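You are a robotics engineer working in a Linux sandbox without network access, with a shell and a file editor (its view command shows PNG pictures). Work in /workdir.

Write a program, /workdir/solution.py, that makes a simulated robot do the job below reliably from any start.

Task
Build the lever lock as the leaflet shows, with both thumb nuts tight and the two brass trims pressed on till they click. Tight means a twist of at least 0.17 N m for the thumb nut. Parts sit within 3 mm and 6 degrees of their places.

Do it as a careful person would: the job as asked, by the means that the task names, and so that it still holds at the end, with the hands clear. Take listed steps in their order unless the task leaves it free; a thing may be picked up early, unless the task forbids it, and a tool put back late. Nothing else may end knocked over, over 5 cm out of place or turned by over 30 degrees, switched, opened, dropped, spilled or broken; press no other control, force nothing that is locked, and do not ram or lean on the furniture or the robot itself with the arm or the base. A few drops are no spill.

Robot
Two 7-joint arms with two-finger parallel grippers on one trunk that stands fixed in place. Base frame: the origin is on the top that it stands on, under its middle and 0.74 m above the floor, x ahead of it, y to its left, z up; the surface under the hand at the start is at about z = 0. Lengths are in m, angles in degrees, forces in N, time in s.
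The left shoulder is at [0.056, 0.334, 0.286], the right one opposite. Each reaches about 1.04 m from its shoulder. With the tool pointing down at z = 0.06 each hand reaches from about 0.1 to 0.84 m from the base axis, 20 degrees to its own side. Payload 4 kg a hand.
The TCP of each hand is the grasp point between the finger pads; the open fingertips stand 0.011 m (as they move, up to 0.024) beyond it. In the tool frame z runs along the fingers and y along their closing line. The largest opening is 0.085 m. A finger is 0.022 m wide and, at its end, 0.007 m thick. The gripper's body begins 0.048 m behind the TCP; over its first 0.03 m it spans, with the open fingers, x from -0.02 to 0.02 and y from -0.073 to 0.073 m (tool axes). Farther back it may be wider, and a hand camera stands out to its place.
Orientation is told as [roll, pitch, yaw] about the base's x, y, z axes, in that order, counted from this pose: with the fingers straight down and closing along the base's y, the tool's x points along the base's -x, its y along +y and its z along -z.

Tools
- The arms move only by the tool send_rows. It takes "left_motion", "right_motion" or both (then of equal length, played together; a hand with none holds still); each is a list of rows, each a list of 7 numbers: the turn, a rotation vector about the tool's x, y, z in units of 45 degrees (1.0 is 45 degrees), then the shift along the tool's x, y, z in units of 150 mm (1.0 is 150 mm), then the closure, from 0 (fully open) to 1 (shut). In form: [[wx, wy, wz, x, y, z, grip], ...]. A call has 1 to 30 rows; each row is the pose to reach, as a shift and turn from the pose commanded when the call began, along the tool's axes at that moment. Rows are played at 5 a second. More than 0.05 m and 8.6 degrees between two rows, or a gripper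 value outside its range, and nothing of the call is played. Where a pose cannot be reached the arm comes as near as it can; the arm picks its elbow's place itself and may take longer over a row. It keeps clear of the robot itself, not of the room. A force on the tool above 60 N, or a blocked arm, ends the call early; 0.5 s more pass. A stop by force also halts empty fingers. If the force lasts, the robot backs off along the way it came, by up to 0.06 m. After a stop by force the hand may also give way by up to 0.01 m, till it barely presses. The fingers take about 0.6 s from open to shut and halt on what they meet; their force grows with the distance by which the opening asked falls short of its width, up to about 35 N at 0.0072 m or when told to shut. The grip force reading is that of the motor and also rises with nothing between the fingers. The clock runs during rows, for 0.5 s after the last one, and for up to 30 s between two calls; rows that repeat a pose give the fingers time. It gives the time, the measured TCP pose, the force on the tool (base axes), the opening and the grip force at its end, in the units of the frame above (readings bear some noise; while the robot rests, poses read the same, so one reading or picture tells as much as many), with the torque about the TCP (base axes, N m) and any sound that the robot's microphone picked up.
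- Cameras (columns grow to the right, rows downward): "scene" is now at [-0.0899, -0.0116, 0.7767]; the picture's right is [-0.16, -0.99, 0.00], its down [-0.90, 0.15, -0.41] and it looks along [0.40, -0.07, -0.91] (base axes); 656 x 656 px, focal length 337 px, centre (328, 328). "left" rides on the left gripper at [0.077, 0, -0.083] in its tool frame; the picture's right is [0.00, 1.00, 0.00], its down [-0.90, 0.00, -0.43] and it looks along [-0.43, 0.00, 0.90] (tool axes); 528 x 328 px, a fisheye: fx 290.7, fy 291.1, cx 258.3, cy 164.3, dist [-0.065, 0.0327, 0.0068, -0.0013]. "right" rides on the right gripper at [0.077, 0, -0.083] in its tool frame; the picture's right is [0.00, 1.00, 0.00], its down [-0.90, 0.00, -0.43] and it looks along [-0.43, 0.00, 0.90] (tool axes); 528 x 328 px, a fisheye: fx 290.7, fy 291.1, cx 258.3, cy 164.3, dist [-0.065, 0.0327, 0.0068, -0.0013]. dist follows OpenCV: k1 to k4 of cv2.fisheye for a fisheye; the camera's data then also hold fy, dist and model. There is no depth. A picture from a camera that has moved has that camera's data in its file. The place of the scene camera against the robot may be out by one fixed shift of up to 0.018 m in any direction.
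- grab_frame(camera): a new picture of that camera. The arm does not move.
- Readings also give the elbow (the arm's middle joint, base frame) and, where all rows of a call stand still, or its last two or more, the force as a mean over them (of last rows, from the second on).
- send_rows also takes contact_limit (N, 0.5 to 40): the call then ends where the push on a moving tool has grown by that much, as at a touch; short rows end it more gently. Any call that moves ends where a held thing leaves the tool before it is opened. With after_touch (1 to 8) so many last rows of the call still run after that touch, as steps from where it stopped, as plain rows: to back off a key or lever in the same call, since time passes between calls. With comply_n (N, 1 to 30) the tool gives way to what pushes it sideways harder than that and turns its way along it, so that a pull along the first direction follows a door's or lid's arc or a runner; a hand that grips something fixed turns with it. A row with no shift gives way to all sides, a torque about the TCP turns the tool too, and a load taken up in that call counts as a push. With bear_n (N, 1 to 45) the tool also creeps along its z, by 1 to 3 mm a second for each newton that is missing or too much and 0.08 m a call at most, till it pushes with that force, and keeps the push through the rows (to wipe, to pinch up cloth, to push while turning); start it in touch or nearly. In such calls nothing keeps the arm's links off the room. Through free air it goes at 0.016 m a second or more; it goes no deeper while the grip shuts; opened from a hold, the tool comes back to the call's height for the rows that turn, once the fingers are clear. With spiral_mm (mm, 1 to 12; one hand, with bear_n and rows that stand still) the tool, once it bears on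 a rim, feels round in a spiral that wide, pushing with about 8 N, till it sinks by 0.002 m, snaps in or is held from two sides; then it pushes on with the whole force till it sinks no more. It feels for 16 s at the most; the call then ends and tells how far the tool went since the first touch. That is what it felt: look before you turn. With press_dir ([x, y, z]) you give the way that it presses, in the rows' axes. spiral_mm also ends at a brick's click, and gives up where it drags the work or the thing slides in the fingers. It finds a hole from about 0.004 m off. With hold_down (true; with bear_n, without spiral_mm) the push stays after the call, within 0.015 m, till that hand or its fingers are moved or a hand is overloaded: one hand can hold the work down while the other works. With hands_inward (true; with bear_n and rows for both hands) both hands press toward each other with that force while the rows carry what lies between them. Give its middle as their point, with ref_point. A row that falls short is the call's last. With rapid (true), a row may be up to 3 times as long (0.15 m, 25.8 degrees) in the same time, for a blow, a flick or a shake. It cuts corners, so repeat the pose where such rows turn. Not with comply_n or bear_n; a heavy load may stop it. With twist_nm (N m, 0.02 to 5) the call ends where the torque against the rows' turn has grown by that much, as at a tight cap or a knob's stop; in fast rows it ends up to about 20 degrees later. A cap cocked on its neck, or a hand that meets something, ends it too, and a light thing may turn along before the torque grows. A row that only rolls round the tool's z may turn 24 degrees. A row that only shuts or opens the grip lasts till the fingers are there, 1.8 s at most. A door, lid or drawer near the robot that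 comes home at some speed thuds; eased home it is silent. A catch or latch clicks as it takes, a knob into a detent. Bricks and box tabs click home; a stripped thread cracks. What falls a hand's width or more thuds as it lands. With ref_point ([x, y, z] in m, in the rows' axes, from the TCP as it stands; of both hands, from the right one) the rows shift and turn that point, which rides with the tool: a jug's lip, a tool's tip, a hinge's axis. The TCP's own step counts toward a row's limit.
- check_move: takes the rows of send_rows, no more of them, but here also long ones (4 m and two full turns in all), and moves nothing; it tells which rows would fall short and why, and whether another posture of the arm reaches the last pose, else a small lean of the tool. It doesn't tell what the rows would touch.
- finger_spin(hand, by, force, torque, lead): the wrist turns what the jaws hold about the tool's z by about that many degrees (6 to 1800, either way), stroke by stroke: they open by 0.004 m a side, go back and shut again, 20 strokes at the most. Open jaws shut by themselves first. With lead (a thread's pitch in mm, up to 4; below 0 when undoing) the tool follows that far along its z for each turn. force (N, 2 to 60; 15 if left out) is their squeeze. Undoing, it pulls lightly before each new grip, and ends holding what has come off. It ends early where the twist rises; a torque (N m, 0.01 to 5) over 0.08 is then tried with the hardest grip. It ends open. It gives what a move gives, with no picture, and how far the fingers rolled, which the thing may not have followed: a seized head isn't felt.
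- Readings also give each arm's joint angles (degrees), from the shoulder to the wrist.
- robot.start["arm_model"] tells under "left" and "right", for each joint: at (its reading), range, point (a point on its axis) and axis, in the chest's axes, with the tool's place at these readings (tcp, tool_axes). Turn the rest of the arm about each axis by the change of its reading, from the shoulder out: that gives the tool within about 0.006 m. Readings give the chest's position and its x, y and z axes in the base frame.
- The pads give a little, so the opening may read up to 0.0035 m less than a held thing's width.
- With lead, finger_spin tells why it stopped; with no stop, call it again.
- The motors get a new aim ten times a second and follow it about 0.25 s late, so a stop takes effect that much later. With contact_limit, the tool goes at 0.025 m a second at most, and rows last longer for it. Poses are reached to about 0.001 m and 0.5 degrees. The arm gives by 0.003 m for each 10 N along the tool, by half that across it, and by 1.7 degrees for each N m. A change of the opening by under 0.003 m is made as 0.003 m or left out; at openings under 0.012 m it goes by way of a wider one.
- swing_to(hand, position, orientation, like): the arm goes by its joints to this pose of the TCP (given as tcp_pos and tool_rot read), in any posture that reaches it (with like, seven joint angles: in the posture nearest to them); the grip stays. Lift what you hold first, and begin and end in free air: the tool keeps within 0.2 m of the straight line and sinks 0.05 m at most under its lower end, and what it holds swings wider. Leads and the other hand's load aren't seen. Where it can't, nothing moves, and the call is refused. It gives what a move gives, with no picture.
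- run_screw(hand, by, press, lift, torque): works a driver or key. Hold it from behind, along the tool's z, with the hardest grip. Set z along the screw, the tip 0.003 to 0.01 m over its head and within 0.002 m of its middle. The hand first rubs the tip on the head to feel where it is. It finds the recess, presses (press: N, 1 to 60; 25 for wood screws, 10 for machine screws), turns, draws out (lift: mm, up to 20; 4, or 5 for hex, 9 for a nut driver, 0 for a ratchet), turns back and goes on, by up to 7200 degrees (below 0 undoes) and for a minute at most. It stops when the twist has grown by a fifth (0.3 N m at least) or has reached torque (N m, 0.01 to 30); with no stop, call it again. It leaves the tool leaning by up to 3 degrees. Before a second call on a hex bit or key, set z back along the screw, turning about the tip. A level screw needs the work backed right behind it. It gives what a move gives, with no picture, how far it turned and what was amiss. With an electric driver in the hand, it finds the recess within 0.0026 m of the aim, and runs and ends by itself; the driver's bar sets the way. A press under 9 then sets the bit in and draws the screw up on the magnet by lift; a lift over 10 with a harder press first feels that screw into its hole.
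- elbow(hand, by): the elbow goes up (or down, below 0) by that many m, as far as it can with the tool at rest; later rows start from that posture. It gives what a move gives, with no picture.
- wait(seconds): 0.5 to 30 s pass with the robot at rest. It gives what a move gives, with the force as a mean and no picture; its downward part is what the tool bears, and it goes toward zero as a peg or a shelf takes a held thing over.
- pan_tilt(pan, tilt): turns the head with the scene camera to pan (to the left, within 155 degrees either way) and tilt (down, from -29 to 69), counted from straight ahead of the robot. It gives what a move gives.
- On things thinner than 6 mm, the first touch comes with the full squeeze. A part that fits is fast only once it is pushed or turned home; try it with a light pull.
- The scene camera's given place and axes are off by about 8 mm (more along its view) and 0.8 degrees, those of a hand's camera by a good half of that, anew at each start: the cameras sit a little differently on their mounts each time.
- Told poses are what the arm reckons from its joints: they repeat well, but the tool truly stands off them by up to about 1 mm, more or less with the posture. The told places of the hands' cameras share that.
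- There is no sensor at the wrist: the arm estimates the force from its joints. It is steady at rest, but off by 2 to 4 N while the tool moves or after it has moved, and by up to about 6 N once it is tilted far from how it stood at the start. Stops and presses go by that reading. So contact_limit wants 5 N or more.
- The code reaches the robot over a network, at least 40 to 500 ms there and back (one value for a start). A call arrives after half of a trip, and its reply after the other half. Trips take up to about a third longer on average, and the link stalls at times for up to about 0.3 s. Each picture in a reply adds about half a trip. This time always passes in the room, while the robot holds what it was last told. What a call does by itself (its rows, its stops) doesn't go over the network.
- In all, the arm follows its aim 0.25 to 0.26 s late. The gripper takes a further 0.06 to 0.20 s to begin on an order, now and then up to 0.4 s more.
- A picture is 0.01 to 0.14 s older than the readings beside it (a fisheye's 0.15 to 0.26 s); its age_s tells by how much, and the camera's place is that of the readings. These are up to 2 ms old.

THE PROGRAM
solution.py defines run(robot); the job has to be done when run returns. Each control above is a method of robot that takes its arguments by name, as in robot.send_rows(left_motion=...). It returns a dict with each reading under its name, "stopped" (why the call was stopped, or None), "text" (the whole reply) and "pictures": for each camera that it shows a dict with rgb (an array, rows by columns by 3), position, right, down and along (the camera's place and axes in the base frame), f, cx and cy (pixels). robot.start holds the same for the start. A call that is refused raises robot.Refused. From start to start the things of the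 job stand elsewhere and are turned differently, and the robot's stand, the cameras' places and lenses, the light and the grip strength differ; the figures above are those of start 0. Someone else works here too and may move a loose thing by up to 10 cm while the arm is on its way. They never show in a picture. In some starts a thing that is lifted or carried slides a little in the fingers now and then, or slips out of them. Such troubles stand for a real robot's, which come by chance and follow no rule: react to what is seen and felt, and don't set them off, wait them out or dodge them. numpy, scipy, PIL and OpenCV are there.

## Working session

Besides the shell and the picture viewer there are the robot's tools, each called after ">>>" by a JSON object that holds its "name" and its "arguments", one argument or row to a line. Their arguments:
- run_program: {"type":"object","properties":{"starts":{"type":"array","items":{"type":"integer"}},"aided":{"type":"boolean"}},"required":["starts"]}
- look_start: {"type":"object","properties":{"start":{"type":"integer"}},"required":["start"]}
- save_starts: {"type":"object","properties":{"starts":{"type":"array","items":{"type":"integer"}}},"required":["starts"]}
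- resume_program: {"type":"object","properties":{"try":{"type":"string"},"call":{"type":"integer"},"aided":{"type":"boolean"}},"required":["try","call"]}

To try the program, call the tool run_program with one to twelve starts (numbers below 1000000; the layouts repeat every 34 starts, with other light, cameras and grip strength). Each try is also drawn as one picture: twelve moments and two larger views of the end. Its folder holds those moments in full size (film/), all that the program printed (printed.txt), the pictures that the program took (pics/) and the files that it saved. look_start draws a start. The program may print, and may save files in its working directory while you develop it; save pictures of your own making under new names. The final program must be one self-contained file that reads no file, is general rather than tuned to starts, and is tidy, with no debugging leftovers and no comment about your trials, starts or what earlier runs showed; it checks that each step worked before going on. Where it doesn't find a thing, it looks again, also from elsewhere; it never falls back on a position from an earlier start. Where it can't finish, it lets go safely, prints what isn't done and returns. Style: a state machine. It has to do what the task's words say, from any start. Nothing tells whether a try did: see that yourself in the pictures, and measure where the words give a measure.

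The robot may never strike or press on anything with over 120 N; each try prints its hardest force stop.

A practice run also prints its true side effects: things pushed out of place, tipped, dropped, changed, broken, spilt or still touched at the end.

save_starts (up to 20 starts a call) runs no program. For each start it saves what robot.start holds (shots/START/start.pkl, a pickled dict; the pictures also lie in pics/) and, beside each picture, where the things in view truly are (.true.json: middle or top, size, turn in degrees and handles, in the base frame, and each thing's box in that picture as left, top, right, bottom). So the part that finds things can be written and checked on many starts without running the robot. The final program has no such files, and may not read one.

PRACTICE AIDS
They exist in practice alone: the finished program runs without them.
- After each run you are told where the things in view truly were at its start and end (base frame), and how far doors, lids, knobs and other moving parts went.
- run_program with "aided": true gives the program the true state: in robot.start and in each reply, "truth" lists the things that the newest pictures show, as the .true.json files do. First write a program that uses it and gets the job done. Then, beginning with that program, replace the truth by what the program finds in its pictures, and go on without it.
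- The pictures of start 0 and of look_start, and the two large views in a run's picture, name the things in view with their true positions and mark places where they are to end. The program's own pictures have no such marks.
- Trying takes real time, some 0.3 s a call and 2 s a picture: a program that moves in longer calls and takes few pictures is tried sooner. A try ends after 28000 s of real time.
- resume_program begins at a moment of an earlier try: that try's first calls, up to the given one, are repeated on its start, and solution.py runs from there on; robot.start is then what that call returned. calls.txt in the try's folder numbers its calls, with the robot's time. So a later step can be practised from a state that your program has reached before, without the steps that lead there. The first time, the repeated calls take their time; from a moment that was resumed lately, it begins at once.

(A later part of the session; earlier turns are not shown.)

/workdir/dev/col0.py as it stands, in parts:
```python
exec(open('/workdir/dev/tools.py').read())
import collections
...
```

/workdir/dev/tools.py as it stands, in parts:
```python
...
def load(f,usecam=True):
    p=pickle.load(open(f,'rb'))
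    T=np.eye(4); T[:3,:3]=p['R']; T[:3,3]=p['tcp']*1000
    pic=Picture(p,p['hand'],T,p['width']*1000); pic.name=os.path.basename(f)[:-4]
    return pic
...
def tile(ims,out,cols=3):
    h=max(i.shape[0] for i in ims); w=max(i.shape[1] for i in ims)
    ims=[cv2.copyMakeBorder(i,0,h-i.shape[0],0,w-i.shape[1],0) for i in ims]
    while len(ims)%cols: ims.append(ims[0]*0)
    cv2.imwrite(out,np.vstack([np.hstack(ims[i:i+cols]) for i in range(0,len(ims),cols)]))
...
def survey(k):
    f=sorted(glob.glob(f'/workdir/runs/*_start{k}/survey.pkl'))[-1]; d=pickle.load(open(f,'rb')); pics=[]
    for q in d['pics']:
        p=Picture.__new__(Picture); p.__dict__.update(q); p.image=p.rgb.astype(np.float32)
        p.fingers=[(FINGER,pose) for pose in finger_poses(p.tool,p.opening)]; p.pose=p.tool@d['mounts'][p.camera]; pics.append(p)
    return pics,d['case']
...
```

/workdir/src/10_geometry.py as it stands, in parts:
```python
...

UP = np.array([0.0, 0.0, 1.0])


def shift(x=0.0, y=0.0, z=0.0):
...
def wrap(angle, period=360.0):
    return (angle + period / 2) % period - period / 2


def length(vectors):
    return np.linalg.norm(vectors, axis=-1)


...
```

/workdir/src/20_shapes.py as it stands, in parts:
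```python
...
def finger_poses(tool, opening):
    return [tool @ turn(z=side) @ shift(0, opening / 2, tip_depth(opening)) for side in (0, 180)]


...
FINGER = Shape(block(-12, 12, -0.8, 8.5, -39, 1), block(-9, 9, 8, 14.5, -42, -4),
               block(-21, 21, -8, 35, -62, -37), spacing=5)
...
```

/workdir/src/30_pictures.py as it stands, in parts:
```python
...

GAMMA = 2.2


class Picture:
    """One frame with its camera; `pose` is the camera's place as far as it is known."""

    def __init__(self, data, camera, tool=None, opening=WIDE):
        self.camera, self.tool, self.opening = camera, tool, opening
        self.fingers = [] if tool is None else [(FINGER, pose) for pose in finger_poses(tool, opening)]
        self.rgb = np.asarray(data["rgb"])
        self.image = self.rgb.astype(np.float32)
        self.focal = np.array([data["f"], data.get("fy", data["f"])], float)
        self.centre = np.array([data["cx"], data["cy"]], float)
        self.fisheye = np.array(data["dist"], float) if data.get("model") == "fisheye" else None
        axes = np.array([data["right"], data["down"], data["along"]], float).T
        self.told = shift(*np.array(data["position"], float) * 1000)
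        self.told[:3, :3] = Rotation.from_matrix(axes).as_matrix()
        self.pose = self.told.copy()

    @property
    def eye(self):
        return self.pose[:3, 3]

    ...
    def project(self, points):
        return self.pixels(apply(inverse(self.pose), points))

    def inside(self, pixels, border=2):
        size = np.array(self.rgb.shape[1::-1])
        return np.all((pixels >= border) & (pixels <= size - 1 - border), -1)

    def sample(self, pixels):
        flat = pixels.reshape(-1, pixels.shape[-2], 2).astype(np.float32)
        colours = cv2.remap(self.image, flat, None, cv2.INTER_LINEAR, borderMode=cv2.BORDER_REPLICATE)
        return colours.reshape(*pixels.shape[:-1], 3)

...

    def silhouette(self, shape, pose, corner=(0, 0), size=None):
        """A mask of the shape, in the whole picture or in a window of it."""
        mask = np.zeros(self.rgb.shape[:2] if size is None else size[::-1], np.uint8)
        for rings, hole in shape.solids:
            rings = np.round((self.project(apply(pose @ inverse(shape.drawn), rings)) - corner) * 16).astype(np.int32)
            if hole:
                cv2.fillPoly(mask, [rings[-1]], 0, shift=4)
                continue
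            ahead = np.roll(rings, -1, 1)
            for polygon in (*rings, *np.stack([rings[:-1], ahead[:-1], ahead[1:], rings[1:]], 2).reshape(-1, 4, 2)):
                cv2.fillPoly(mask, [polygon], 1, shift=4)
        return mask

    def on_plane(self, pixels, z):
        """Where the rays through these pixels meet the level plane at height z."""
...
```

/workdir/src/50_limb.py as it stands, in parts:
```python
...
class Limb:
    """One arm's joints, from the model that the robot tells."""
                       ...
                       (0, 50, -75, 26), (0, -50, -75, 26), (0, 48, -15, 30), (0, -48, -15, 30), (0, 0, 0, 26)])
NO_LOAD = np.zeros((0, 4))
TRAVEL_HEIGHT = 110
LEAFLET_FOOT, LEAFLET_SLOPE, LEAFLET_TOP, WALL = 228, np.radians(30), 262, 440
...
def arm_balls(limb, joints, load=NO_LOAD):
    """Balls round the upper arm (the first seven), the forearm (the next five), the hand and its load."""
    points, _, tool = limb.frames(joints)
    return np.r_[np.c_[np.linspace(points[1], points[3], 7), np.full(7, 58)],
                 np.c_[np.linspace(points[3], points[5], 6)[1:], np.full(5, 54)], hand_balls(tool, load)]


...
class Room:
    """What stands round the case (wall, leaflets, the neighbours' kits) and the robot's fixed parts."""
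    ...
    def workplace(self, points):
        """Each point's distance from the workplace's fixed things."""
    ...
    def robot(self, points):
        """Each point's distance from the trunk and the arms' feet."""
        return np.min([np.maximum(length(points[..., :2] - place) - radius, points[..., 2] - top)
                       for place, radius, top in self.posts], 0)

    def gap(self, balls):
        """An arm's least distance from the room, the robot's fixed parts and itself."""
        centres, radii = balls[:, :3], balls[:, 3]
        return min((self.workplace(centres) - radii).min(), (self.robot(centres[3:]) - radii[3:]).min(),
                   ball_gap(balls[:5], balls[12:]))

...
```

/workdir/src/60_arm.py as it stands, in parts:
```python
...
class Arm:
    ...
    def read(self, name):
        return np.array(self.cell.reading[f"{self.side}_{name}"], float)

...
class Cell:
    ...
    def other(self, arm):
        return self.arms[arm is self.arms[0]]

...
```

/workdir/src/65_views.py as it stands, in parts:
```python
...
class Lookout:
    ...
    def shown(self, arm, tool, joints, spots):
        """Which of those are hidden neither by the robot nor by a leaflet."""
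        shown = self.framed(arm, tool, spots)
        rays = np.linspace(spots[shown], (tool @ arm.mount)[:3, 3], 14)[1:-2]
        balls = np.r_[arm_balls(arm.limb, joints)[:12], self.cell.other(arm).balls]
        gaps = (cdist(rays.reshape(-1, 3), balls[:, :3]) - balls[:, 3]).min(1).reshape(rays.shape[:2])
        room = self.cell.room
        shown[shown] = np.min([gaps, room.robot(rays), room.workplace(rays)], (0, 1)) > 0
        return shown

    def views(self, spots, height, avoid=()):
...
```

View /workdir/v/a.png

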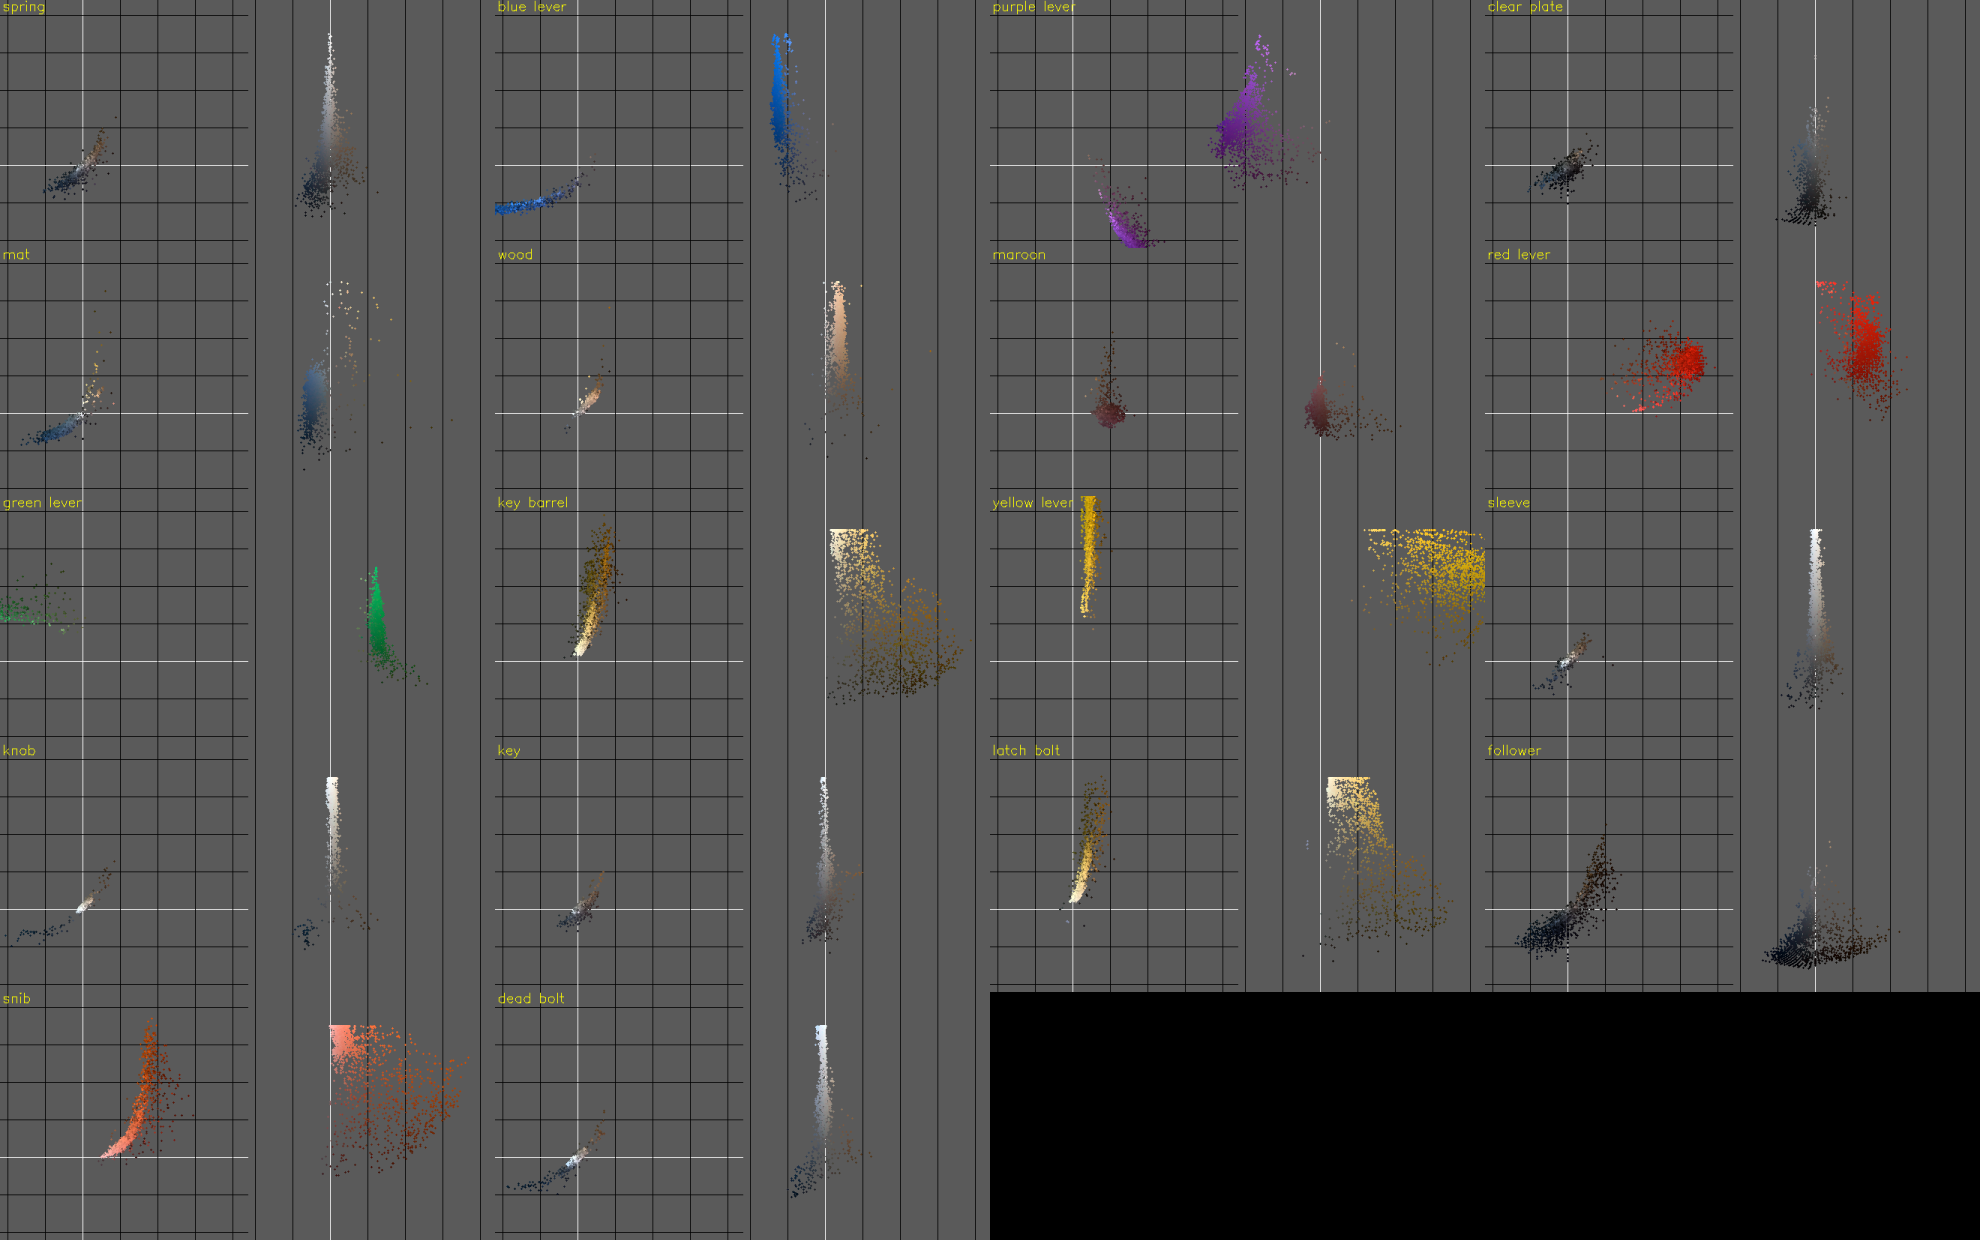

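```bash
cd /workdir && python - <<'EOF'
p='src/30_pictures.py'; s=open(p).read()
s=s.replace('''GAMMA = 2.2

''','''GAMMA = 2.2

# For each colour: the hue's middle and half-width, then where saturation and brightness fade in and out.
COLOURS = {
    "brass": (47, 13, (0.06, 0.12, 2, 3), (25, 50, 300, 301)),
    "orange": (11, 11, (0.25, 0.38, 2, 3), (70, 110, 300, 301)),
    "red": (1, 12, (0.5, 0.65, 2, 3), (50, 80, 300, 301)),
    "blue": (212, 14, (0.55, 0.72, 2, 3), (70, 100, 300, 301)),
    "yellow": (47, 11, (0.45, 0.65, 2, 3), (70, 110, 300, 301)),
    "green": (145, 22, (0.4, 0.6, 2, 3), (45, 70, 300, 301)),
    "purple": (280, 25, (0.3, 0.5, 2, 3), (45, 70, 300, 301)),
    "white": (0, 360, (-1, 0, 0.11, 0.2), (70, 120, 300, 301)),
    "steel": (0, 360, (-1, 0, 0.13, 0.24), (50, 90, 300, 301)),
    "black": (0, 360, (-1, 0, 2, 3), (-1, 0, 45, 75)),
    "coil": (0, 360, (-1, 0, 0.17, 0.32), (30, 60, 300, 301)),
}

''')
s=s.replace('''        self.pose = self.told.copy()
''','''        self.pose = self.told.copy()
        self.balls, self.tints = NO_LOAD, {}
''')
s=s.replace('''    def silhouette(self''','''    def tint(self, colour):
        """For each pixel, from 0 to 1, how well it fits the colour; the coil is told by its glitter too."""
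        if colour not in self.tints:
            smooth = cv2.GaussianBlur(self.image, (0, 0), 2.0 if colour == "coil" else 0.7)
            hue, saturation, value = cv2.split(cv2.cvtColor(smooth, cv2.COLOR_RGB2HSV))
            middle, width, vivid, bright = COLOURS[colour]
            tint = np.clip(0.5 + (width - np.abs(wrap(hue - middle))) / 5, 0, 1)
            tint *= np.interp(saturation, vivid, (0, 1, 1, 0)) * np.interp(value, bright, (0, 1, 1, 0))
            if colour == "coil":
                glitter = cv2.GaussianBlur(np.abs(self.image - smooth).mean(2), (0, 0), 1.5) / (value + 30)
                tint *= np.interp(glitter, (0.03, 0.08), (0, 1))
            self.tints[colour] = tint.astype(np.float32)
        return self.tints[colour]

    def levelled(self, grain):
        """The picture as a camera at the same place would take it looking straight down, at `grain` mm a pixel."""
        half = int(420 / grain)
        level = Picture({"rgb": np.zeros((2 * half, 2 * half, 3), np.uint8), "f": self.eye[2] / grain, "cx": half, "cy": half,
                         "right": (1, 0, 0), "down": (0, -1, 0), "along": -UP, "position": self.eye / 1000}, self.camera)
        pixels = self.project(level.on_plane(np.dstack(np.mgrid[:2 * half, :2 * half][::-1]).astype(float), 0))
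        level.image = self.sample(pixels)
        level.edge_field *= self.inside(pixels, 4)[..., None]
        return level

    def silhouette(self''')
open(p,'w').write(s)
p='src/50_limb.py'; s=open(p).read()
s=s.replace('NO_LOAD = np.zeros((0, 4))\n','')
s=s.replace('''    def gap(self, balls):''','''    def in_sight(self, eye, points, balls):
        """Which points are hidden from the eye neither by the room nor by the robot."""
        rays = np.linspace(points, eye, 14)[1:-2]
        gaps = [self.robot(rays), self.workplace(rays), *(length(rays - ball[:3]) - ball[3] for ball in balls)]
        return np.min(gaps, (0, 1)) > 0

    def gap(self, balls):''')
open(p,'w').write(s)
p='src/10_geometry.py'; s=open(p).read()
s=s.replace('UP = np.array([0.0, 0.0, 1.0])\n','UP = np.array([0.0, 0.0, 1.0])\nNO_LOAD = np.zeros((0, 4))\n')
open(p,'w').write(s)
p='src/65_views.py'; s=open(p).read()
i=s.index('        rays = np.linspace(spots[shown]'); j=s.index('        return shown\n')
s=s[:i]+'''        balls = np.r_[arm_balls(arm.limb, joints)[:12], self.cell.other(arm).balls]
        shown[shown] = self.cell.room.in_sight((tool @ arm.mount)[:3, 3], spots[shown], balls)
'''+s[j:]
open(p,'w').write(s)
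p='dev/tools.py'; s=open(p).read()
s=s.replace("p.fingers=[(FINGER,pose) for pose in finger_poses(p.tool,p.opening)];","p.balls=NO_LOAD; p.tints={}; p.fingers=[(FINGER,pose) for pose in finger_poses(p.tool,p.opening)];")
s+='''
def room_of(k,C):
    s=pickle.load(open(f'/workdir/shots/{k%34}/start.pkl','rb'))
    return Room(C,[Limb(s['arm_model'][h],np.array(s['chest position'])) for h in ('left','right')])
'''
open(p,'w').write(s)
EOF
python - <<'EOF'
exec(open('/workdir/dev/tools.py').read())
ims=[]
for k,i in ((62,3),(62,5),(56,3),(2,7)):
    p=survey(k)[0][i]; ims.append(p.rgb[::-1,::-1,::-1].copy())
    for cs in (('brass','orange','black'),('white','coil','coil'),('blue','yellow','red')):
        ims.append(np.ascontiguousarray((np.dstack([p.tint(c) for c in cs])*255).astype(np.uint8)[::-1,::-1]))
tile([cv2.resize(i,None,fx=.94,fy=.94) for i in ims],'v/a.png',4)
EOF
```

```text
(no output)
```

View /workdir/v/a.png

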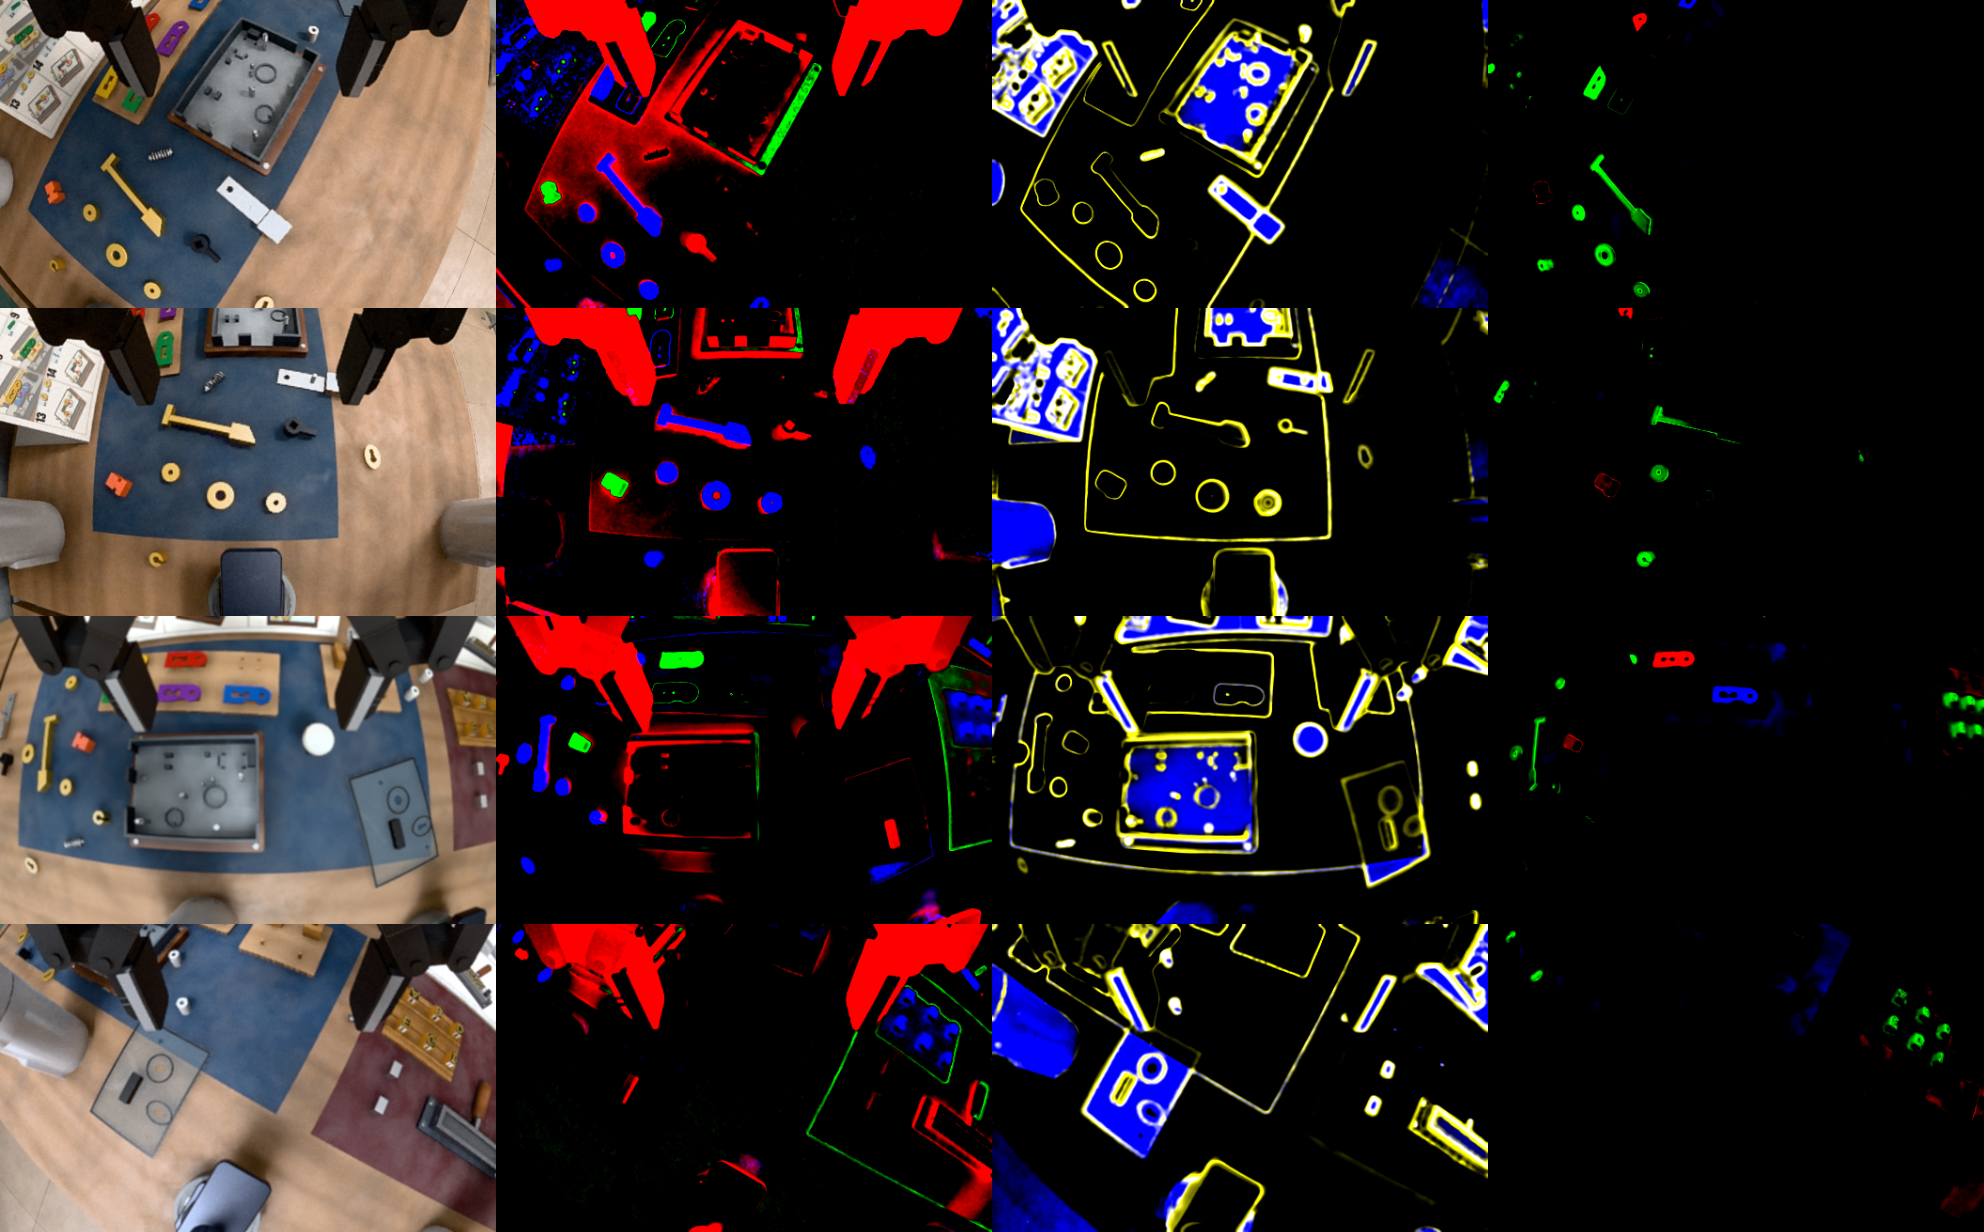

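```bash
cd /workdir && ls -la . src dev && wc -l src/*
```

```text
.:
total 100
drwxr-xr-x  9 agent agent  4096 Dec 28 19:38 .
drwxr-xr-x 22 root  root   4096 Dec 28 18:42 ..
-rwxr-xr-x  1 agent agent   236 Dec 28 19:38 build.sh
drwxr-xr-x  2 agent agent  4096 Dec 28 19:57 dev
-rw-r--r--  1 agent agent   685 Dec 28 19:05 mont.py
drwxr-xr-x  2 agent agent  4096 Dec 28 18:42 pics
drwxr-xr-x 44 agent agent  4096 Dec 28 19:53 runs
drwxr-xr-x 36 agent agent  4096 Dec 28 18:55 shots
-rw-r--r--  1 agent agent   475 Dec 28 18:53 show.py
-rw-r--r--  1 agent agent 46847 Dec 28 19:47 solution.py
drwxr-xr-x  2 agent agent  4096 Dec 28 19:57 src
drwxr-xr-x  3 agent agent  4096 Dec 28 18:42 start0
drwxr-xr-x  2 agent agent  4096 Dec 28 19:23 v

dev:
total 284
drwxr-xr-x 2 agent agent   4096 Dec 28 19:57 .
drwxr-xr-x 9 agent agent   4096 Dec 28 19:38 ..
-rw-r--r-- 1 agent agent   3376 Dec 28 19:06 ba0.py
-rw-r--r-- 1 agent agent   5792 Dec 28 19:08 ba1.py
-rw-r--r-- 1 agent agent   2658 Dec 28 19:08 ba2.py
-rw-r--r-- 1 agent agent   1874 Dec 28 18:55 base0.py
-rw-r--r-- 1 agent agent   1698 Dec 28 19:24 bot.py
-rw-r--r-- 1 agent agent   1110 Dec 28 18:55 cam.py
-rw-r--r-- 1 agent agent   4812 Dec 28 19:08 case0.pkl
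-rw-r--r-- 1 agent agent   9659 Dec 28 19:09 case1.pkl
-rw-r--r-- 1 agent agent   5630 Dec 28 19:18 cases.pkl
-rw-r--r-- 1 agent agent 172151 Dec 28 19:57 col0.pkl
-rw-r--r-- 1 agent agent   2143 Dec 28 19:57 col0.py
-rw-r--r-- 1 agent agent   1335 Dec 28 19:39 fake.py
-rw-r--r-- 1 agent agent   2371 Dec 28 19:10 fing.py
-rw-r--r-- 1 agent agent   1536 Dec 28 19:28 fing2.py
-rw-r--r-- 1 agent agent    467 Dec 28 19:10 parts0.py
-rw-r--r-- 1 agent agent   6329 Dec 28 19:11 parts1.py
-rw-r--r-- 1 agent agent   1530 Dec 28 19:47 r_survey.py
-rw-r--r-- 1 agent agent   1078 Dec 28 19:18 scene0.py
-rw-r--r-- 1 agent agent    727 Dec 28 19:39 t_survey.py
-rw-r--r-- 1 agent agent   4330 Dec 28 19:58 tools.py

src:
total 72
drwxr-xr-x 2 agent agent  4096 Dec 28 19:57 .
drwxr-xr-x 9 agent agent  4096 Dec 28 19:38 ..
-rw-r--r-- 1 agent agent  7774 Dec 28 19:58 10_geometry.py
-rw-r--r-- 1 agent agent  3598 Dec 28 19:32 20_shapes.py
-rw-r--r-- 1 agent agent  7118 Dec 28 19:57 25_parts.py
-rw-r--r-- 1 agent agent 14233 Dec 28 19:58 30_pictures.py
-rw-r--r-- 1 agent agent  1425 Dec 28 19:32 40_finding.py
-rw-r--r-- 1 agent agent 11204 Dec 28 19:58 50_limb.py
-rw-r--r-- 1 agent agent  6311 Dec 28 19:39 60_arm.py
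-rw-r--r-- 1 agent agent  3317 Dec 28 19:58 65_views.py
  195 src/10_geometry.py
   80 src/20_shapes.py
  119 src/25_parts.py
  259 src/30_pictures.py
   25 src/40_finding.py
  212 src/50_limb.py
  142 src/60_arm.py
   62 src/65_views.py
 1094 total
```

```bash
cd /workdir && cat src/10_geometry.py src/20_shapes.py
```

```text
import functools
import heapq
import itertools
import time

import cv2
import numpy as np
from scipy.spatial.distance import cdist
from scipy.spatial.transform import Rotation

# ----------------------------------------------------------------------------------------------
# Poses (4 x 4 matrices; lengths in mm, angles in degrees)
# ----------------------------------------------------------------------------------------------

UP = np.array([0.0, 0.0, 1.0])
NO_LOAD = np.zeros((0, 4))


def shift(x=0.0, y=0.0, z=0.0):
    pose = np.eye(4)
    pose[:3, 3] = x, y, z
    return pose


def turn(x=0.0, y=0.0, z=0.0):
    """The pose that turns by this rotation vector."""
    pose = np.eye(4)
    pose[:3, :3] = cv2.Rodrigues(np.radians(np.array([x, y, z], float)))[0]
    return pose


def planar(x, y, z=0.0, yaw=0.0):
    return shift(x, y, z) @ turn(z=yaw)


def nudge(step):
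    """The pose of six numbers: a shift, then a rotation vector."""
    return shift(*step[:3]) @ turn(*step[3:])


def inverse(pose):
    back = np.eye(4)
    back[:3, :3] = pose[:3, :3].T
    back[:3, 3] = -pose[:3, :3].T @ pose[:3, 3]
    return back


def apply(pose, points):
    return np.asarray(points, float) @ pose[:3, :3].T + pose[:3, 3]


def rotation_vector(pose):
    return Rotation.from_matrix(pose[:3, :3]).as_rotvec(degrees=True)


def yaw_of(pose):
    return float(np.degrees(np.arctan2(pose[1, 0] - pose[0, 1], pose[0, 0] + pose[1, 1])))


def tilt_of(pose):
    return float(np.degrees(np.arccos(np.clip(pose[2, 2], -1, 1))))


def wrap(angle, period=360.0):
    return (angle + period / 2) % period - period / 2


def length(vectors):
    return np.linalg.norm(vectors, axis=-1)


def unit(vectors):
    return vectors / (length(vectors)[..., None] + 1e-12)


# ----------------------------------------------------------------------------------------------
# Solids: their edges for fitting to pictures, their volume for hiding and for collisions
# ----------------------------------------------------------------------------------------------

def arc(x, y, radius, start=0.0, end=360.0, radius_y=None):
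    whole = end - start == 360
    count = max(3, int(abs(end - start) / 10) + (0 if whole else 1))
    angles = np.radians(np.linspace(start, end, count, endpoint=not whole))
    return np.c_[x + radius * np.cos(angles), y + (radius_y or radius) * np.sin(angles)]


def rectangle(x0, x1, y0, y1):
    return np.array([[x0, y0], [x1, y0], [x1, y1], [x0, y1]], float)


def rounded(x0, x1, y0, y1, radius):
    return np.r_[arc(x1 - radius, y1 - radius, radius, 0, 90), arc(x0 + radius, y1 - radius, radius, 90, 180),
                 arc(x0 + radius, y0 + radius, radius, 180, 270), arc(x1 - radius, y0 + radius, radius, 270, 360)]


def prism(outline, z0, z1, hole=False):
    """A solid is a stack of anticlockwise outlines, and whether it is cut away."""
    outline = np.asarray(outline, float)
    return [np.c_[outline, np.full(len(outline), z)] for z in (z0, z1)], hole


def block(x0, x1, y0, y1, z0, z1, hole=False):
    return prism(rectangle(x0, x1, y0, y1), z0, z1, hole)


def lathe(x, y, profile, hole=False):
    return [np.c_[arc(x, y, radius), np.full(36, z)] for radius, z in profile], hole


def disc(x, y, radius, z0, z1, hole=False):
    return lathe(x, y, [(radius, z0), (radius, z1)], hole)


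class Shape:
    CELL = 0.5

    def __init__(self, *solids, spacing=1.2, pose=np.eye(4)):
        """The solids are drawn in axes of their own, which `pose` puts into the shape's."""
        self.solids, self.drawn = solids, inverse(pose)
        parts = [self._edges(rings, hole, spacing) for rings, hole in solids]
        points, tangents, faces = (np.concatenate(a) for a in zip(*parts))
        self.low, self.high = points.min(0), points.max(0)
        self.points, self.tangents, self.faces = apply(pose, points), tangents @ pose[:3, :3].T, faces @ pose[:3, :3].T
        self.crease = np.sum(faces[:, 0] * faces[:, 1], 1) < 0.8
        self._grid = None

    @staticmethod
    def _edges(rings, hole, spacing):
        """Points along all edges, with the edge's direction and its two faces' normals."""
        rings = np.array(rings)
        ahead = np.roll(rings, -1, 1)
        sides = unit(np.cross(ahead[1:] - rings[:-1], rings[1:] - ahead[:-1]))
        sides *= -1 if hole else 1
        caps = np.broadcast_to(UP, (1, *rings.shape[1:]))
        bands = np.concatenate([-caps, sides, caps])
        start = np.concatenate([rings, rings[:-1]]).reshape(-1, 3)
        end = np.concatenate([ahead, rings[1:]]).reshape(-1, 3)
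        faces = np.stack([np.concatenate([bands[:-1], sides]).reshape(-1, 3),
                          np.concatenate([bands[1:], np.roll(sides, 1, 1)]).reshape(-1, 3)], 1)
        counts = np.maximum(1, np.round(length(end - start) / spacing + 0.013)).astype(int)
        edge = np.repeat(np.arange(len(counts)), counts)
        share = (np.arange(len(edge)) - (np.cumsum(counts) - counts)[edge] + 0.5) / counts[edge]
        return start[edge] + (end - start)[edge] * share[:, None], unit(end - start)[edge], faces[edge]

    @property
    def grid(self):
        """Occupied cells, indexed z, y, x, with a free border."""
        if self._grid is None:
            size = np.ceil((self.high - self.low) / self.CELL).astype(int) + 5
            grid = np.zeros(size[::-1], np.uint8)
            for rings, hole in self.solids:
                heights = [ring[0, 2] for ring in rings]
                for layer in range(size[2]):
                    z = self.low[2] + (layer - 2) * self.CELL
                    if heights[0] <= z <= heights[-1]:
                        at = np.interp(z, heights, np.arange(len(rings)))
                        k = min(int(at), len(rings) - 2)
                        ring = rings[k] + (rings[k + 1] - rings[k]) * (at - k)
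                        cells = ((ring[:, :2] - self.low[:2]) / self.CELL + 2) * 16
                        cv2.fillPoly(grid[layer], [np.round(cells).astype(np.int32)], int(not hole), shift=4)
            cross = cv2.getStructuringElement(cv2.MORPH_CROSS, (3, 3))
            self._grid = np.array([cv2.erode(layer, cross) for layer in grid], bool)
        return self._grid

    def contains(self, points):
        return self._contains(apply(self.drawn, points))

    def _contains(self, points):
        grid = self.grid
        cells = ((points - self.low) / self.CELL + 2.5).astype(int)
        cells = np.clip(cells, 0, np.array(grid.shape[::-1]) - 1)
        return grid[cells[..., 2], cells[..., 1], cells[..., 0]]

    def hides(self, points, eye):
        """Which points (own axes) this shape hides from the eye."""
        points, eye = apply(self.drawn, points), apply(self.drawn, eye)
        way = unit(eye - points)
        with np.errstate(divide="ignore", invalid="ignore"):
            a, b = (self.low - points) / way, (self.high - points) / way
        near = np.maximum(np.nanmax(np.minimum(a, b), 1), 0.9)
        far = np.minimum(np.nanmin(np.maximum(a, b), 1), length(eye - points))
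        hidden = np.zeros(len(points), bool)
        hit = np.flatnonzero(near < far)
        if len(hit):
            steps = near[hit, None] + (far - near)[hit, None] * np.linspace(0, 1, 32) ** 1.5
            hidden[hit] = self._contains(points[hit, None] + way[hit, None] * steps[..., None]).any(1)
        return hidden

    def visible(self, eye):
        """Indices of the edge points that show from the eye, and which of them are outlines."""
        facing = np.einsum("nkj,nj->nk", self.faces, eye - self.points) > 0
        outline = facing[:, 0] != facing[:, 1]
        index = np.flatnonzero(outline | (self.crease & facing[:, 0]))
        index = index[~self.hides(self.points[index], eye)]
        return index, outline[index]


# ----------------------------------------------------------------------------------------------
# The gripper, in the tool's axes
# ----------------------------------------------------------------------------------------------

WIDE = 85.2
DOWN = turn(y=180)
CAMERA_MOUNT = shift(77, 0, -83) @ turn(y=-25.5) @ turn(z=90)


def tip_depth(opening):
    """How far the fingertips stand beyond the TCP; they swing on links 57.5 mm long."""
    return np.sqrt(57.5 ** 2 - (opening / 2 - 5.7) ** 2) - 33.3


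def finger_poses(tool, opening):
    return [tool @ turn(z=side) @ shift(0, opening / 2, tip_depth(opening)) for side in (0, 180)]


# One finger, from the middle of its pad's end, a little larger than life: what it may hide.
FINGER = Shape(block(-12, 12, -0.8, 8.5, -39, 1), block(-9, 9, 8, 14.5, -42, -4),
               block(-21, 21, -8, 35, -62, -37), spacing=5)


def open_pads():
    """The rubber and metal layers of both pads with the gripper wide open."""
    half = np.array([(9.45, -28.15), (11, -26.6), (11, 7.6), (7.8, 10.8)])
    outline = np.r_[half, half[::-1] * (-1, 1)]
    layers = [(42.8, 44.45), (44.45, 49.4), (-44.45, -42.8), (-49.4, -44.45)]
    return Shape(*(prism(outline, *layer) for layer in layers), spacing=0.8, pose=turn(x=90))


PADS = open_pads()
PAD_ROOTS = Shape(block(-13, 8, -55, 55, -36, -26), spacing=5)


# ----------------------------------------------------------------------------------------------
# The lock's case. Its axes: x along the long side, y from the keyhole's wall toward the latch.
# ----------------------------------------------------------------------------------------------

FLOOR, RIM, STUD_TOP, PLATE = 22.5, 46.8, 60.3, 3.9
PIVOT, SPINDLE, KEYHOLE = (-8, -8), (28, -8), (-22, -34)
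STUDS = (-56, -40), (60, 12)


def pin(x, y, radius, top):
    return lathe(x, y, [(radius, FLOOR), (radius, top - 1.5), (radius - 1, top)])


def ring(x, y, inner, outer, z0, z1):
    return disc(x, y, outer, z0, z1), disc(x, y, inner, z0, z1, hole=True)


def keyhole(radius, slot, reach):
    start = np.degrees(np.arcsin(slot / radius))
    return np.r_[arc(0, 0, radius, start - 90, 270 - start), [(-slot, -reach), (slot, -reach)]]


CASE = Shape(
    prism(rounded(-86, 86, -74, 74, 3), 0.6, 17.8),
    block(-80, 80, -60, 60, 17.8, FLOOR),
    prism([(-80, -60), (80, -60), (80, -38.1), (76.15, -38.1), (76.15, -56.15), (-76.15, -56.15),
           (-76.15, -22.9), (-80, -22.9)], FLOOR, RIM),
    prism([(80, -26), (80, 60), (-80, 60), (-80, 46), (-76.15, 46), (-76.15, 56.15), (76.15, 56.15),
           (76.15, -26)], FLOOR, RIM),
    block(-80, -76.15, 7, 24.1, FLOOR, RIM),
    *ring(*SPINDLE, 11.4, 14.5, FLOOR, 25.5), *ring(*KEYHOLE, 9.35, 12.3, FLOOR, 25.1),
    block(-23.45, -20.55, -43.3, -39.05, FLOOR, 25.1),
    pin(*PIVOT, 3.45, 47), pin(14.35, 6.8, 2, 34), pin(26.05, 12, 2, 34),
    *(pin(x, y, 3.05, STUD_TOP) for x, y in STUDS),
    block(-35.8, -26.2, 39.8, 45, FLOOR, 30.5), block(-35.8, -26.2, 25.2, 30.3, FLOOR, 30.5),
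    block(15.2, 21.3, 39.9, 45.8, FLOOR, 30.6), block(30.7, 33.4, 29.2, 40.8, FLOOR, 25.7),
    block(66.8, 76.15, 27.2, 42.8, FLOOR, 35.4),
    *(block(x - 2.2, x + 2.2, y - 1.3, y + 1.3, FLOOR, 28) for x in (37.5, 62.6) for y in (26.7, 43.5)),
    *(disc(x, y, 3.35, 17.8, 19.3) for x in (-76.45, 76.45) for y in (-67.2, 67.2)),
    disc(30, -44.1, 3.35, FLOOR, 23.7), disc(-66.2, 15.9, 3.35, FLOOR, 23.7),
    spacing=1.5)
CASE_OUTLINE = Shape(block(-86, 86, -74, 74, 0, 17.8), block(-80, 80, -60, 60, 17.8, RIM),
                     block(-76, 76, -56, 56, FLOOR, RIM, hole=True), spacing=5)
```

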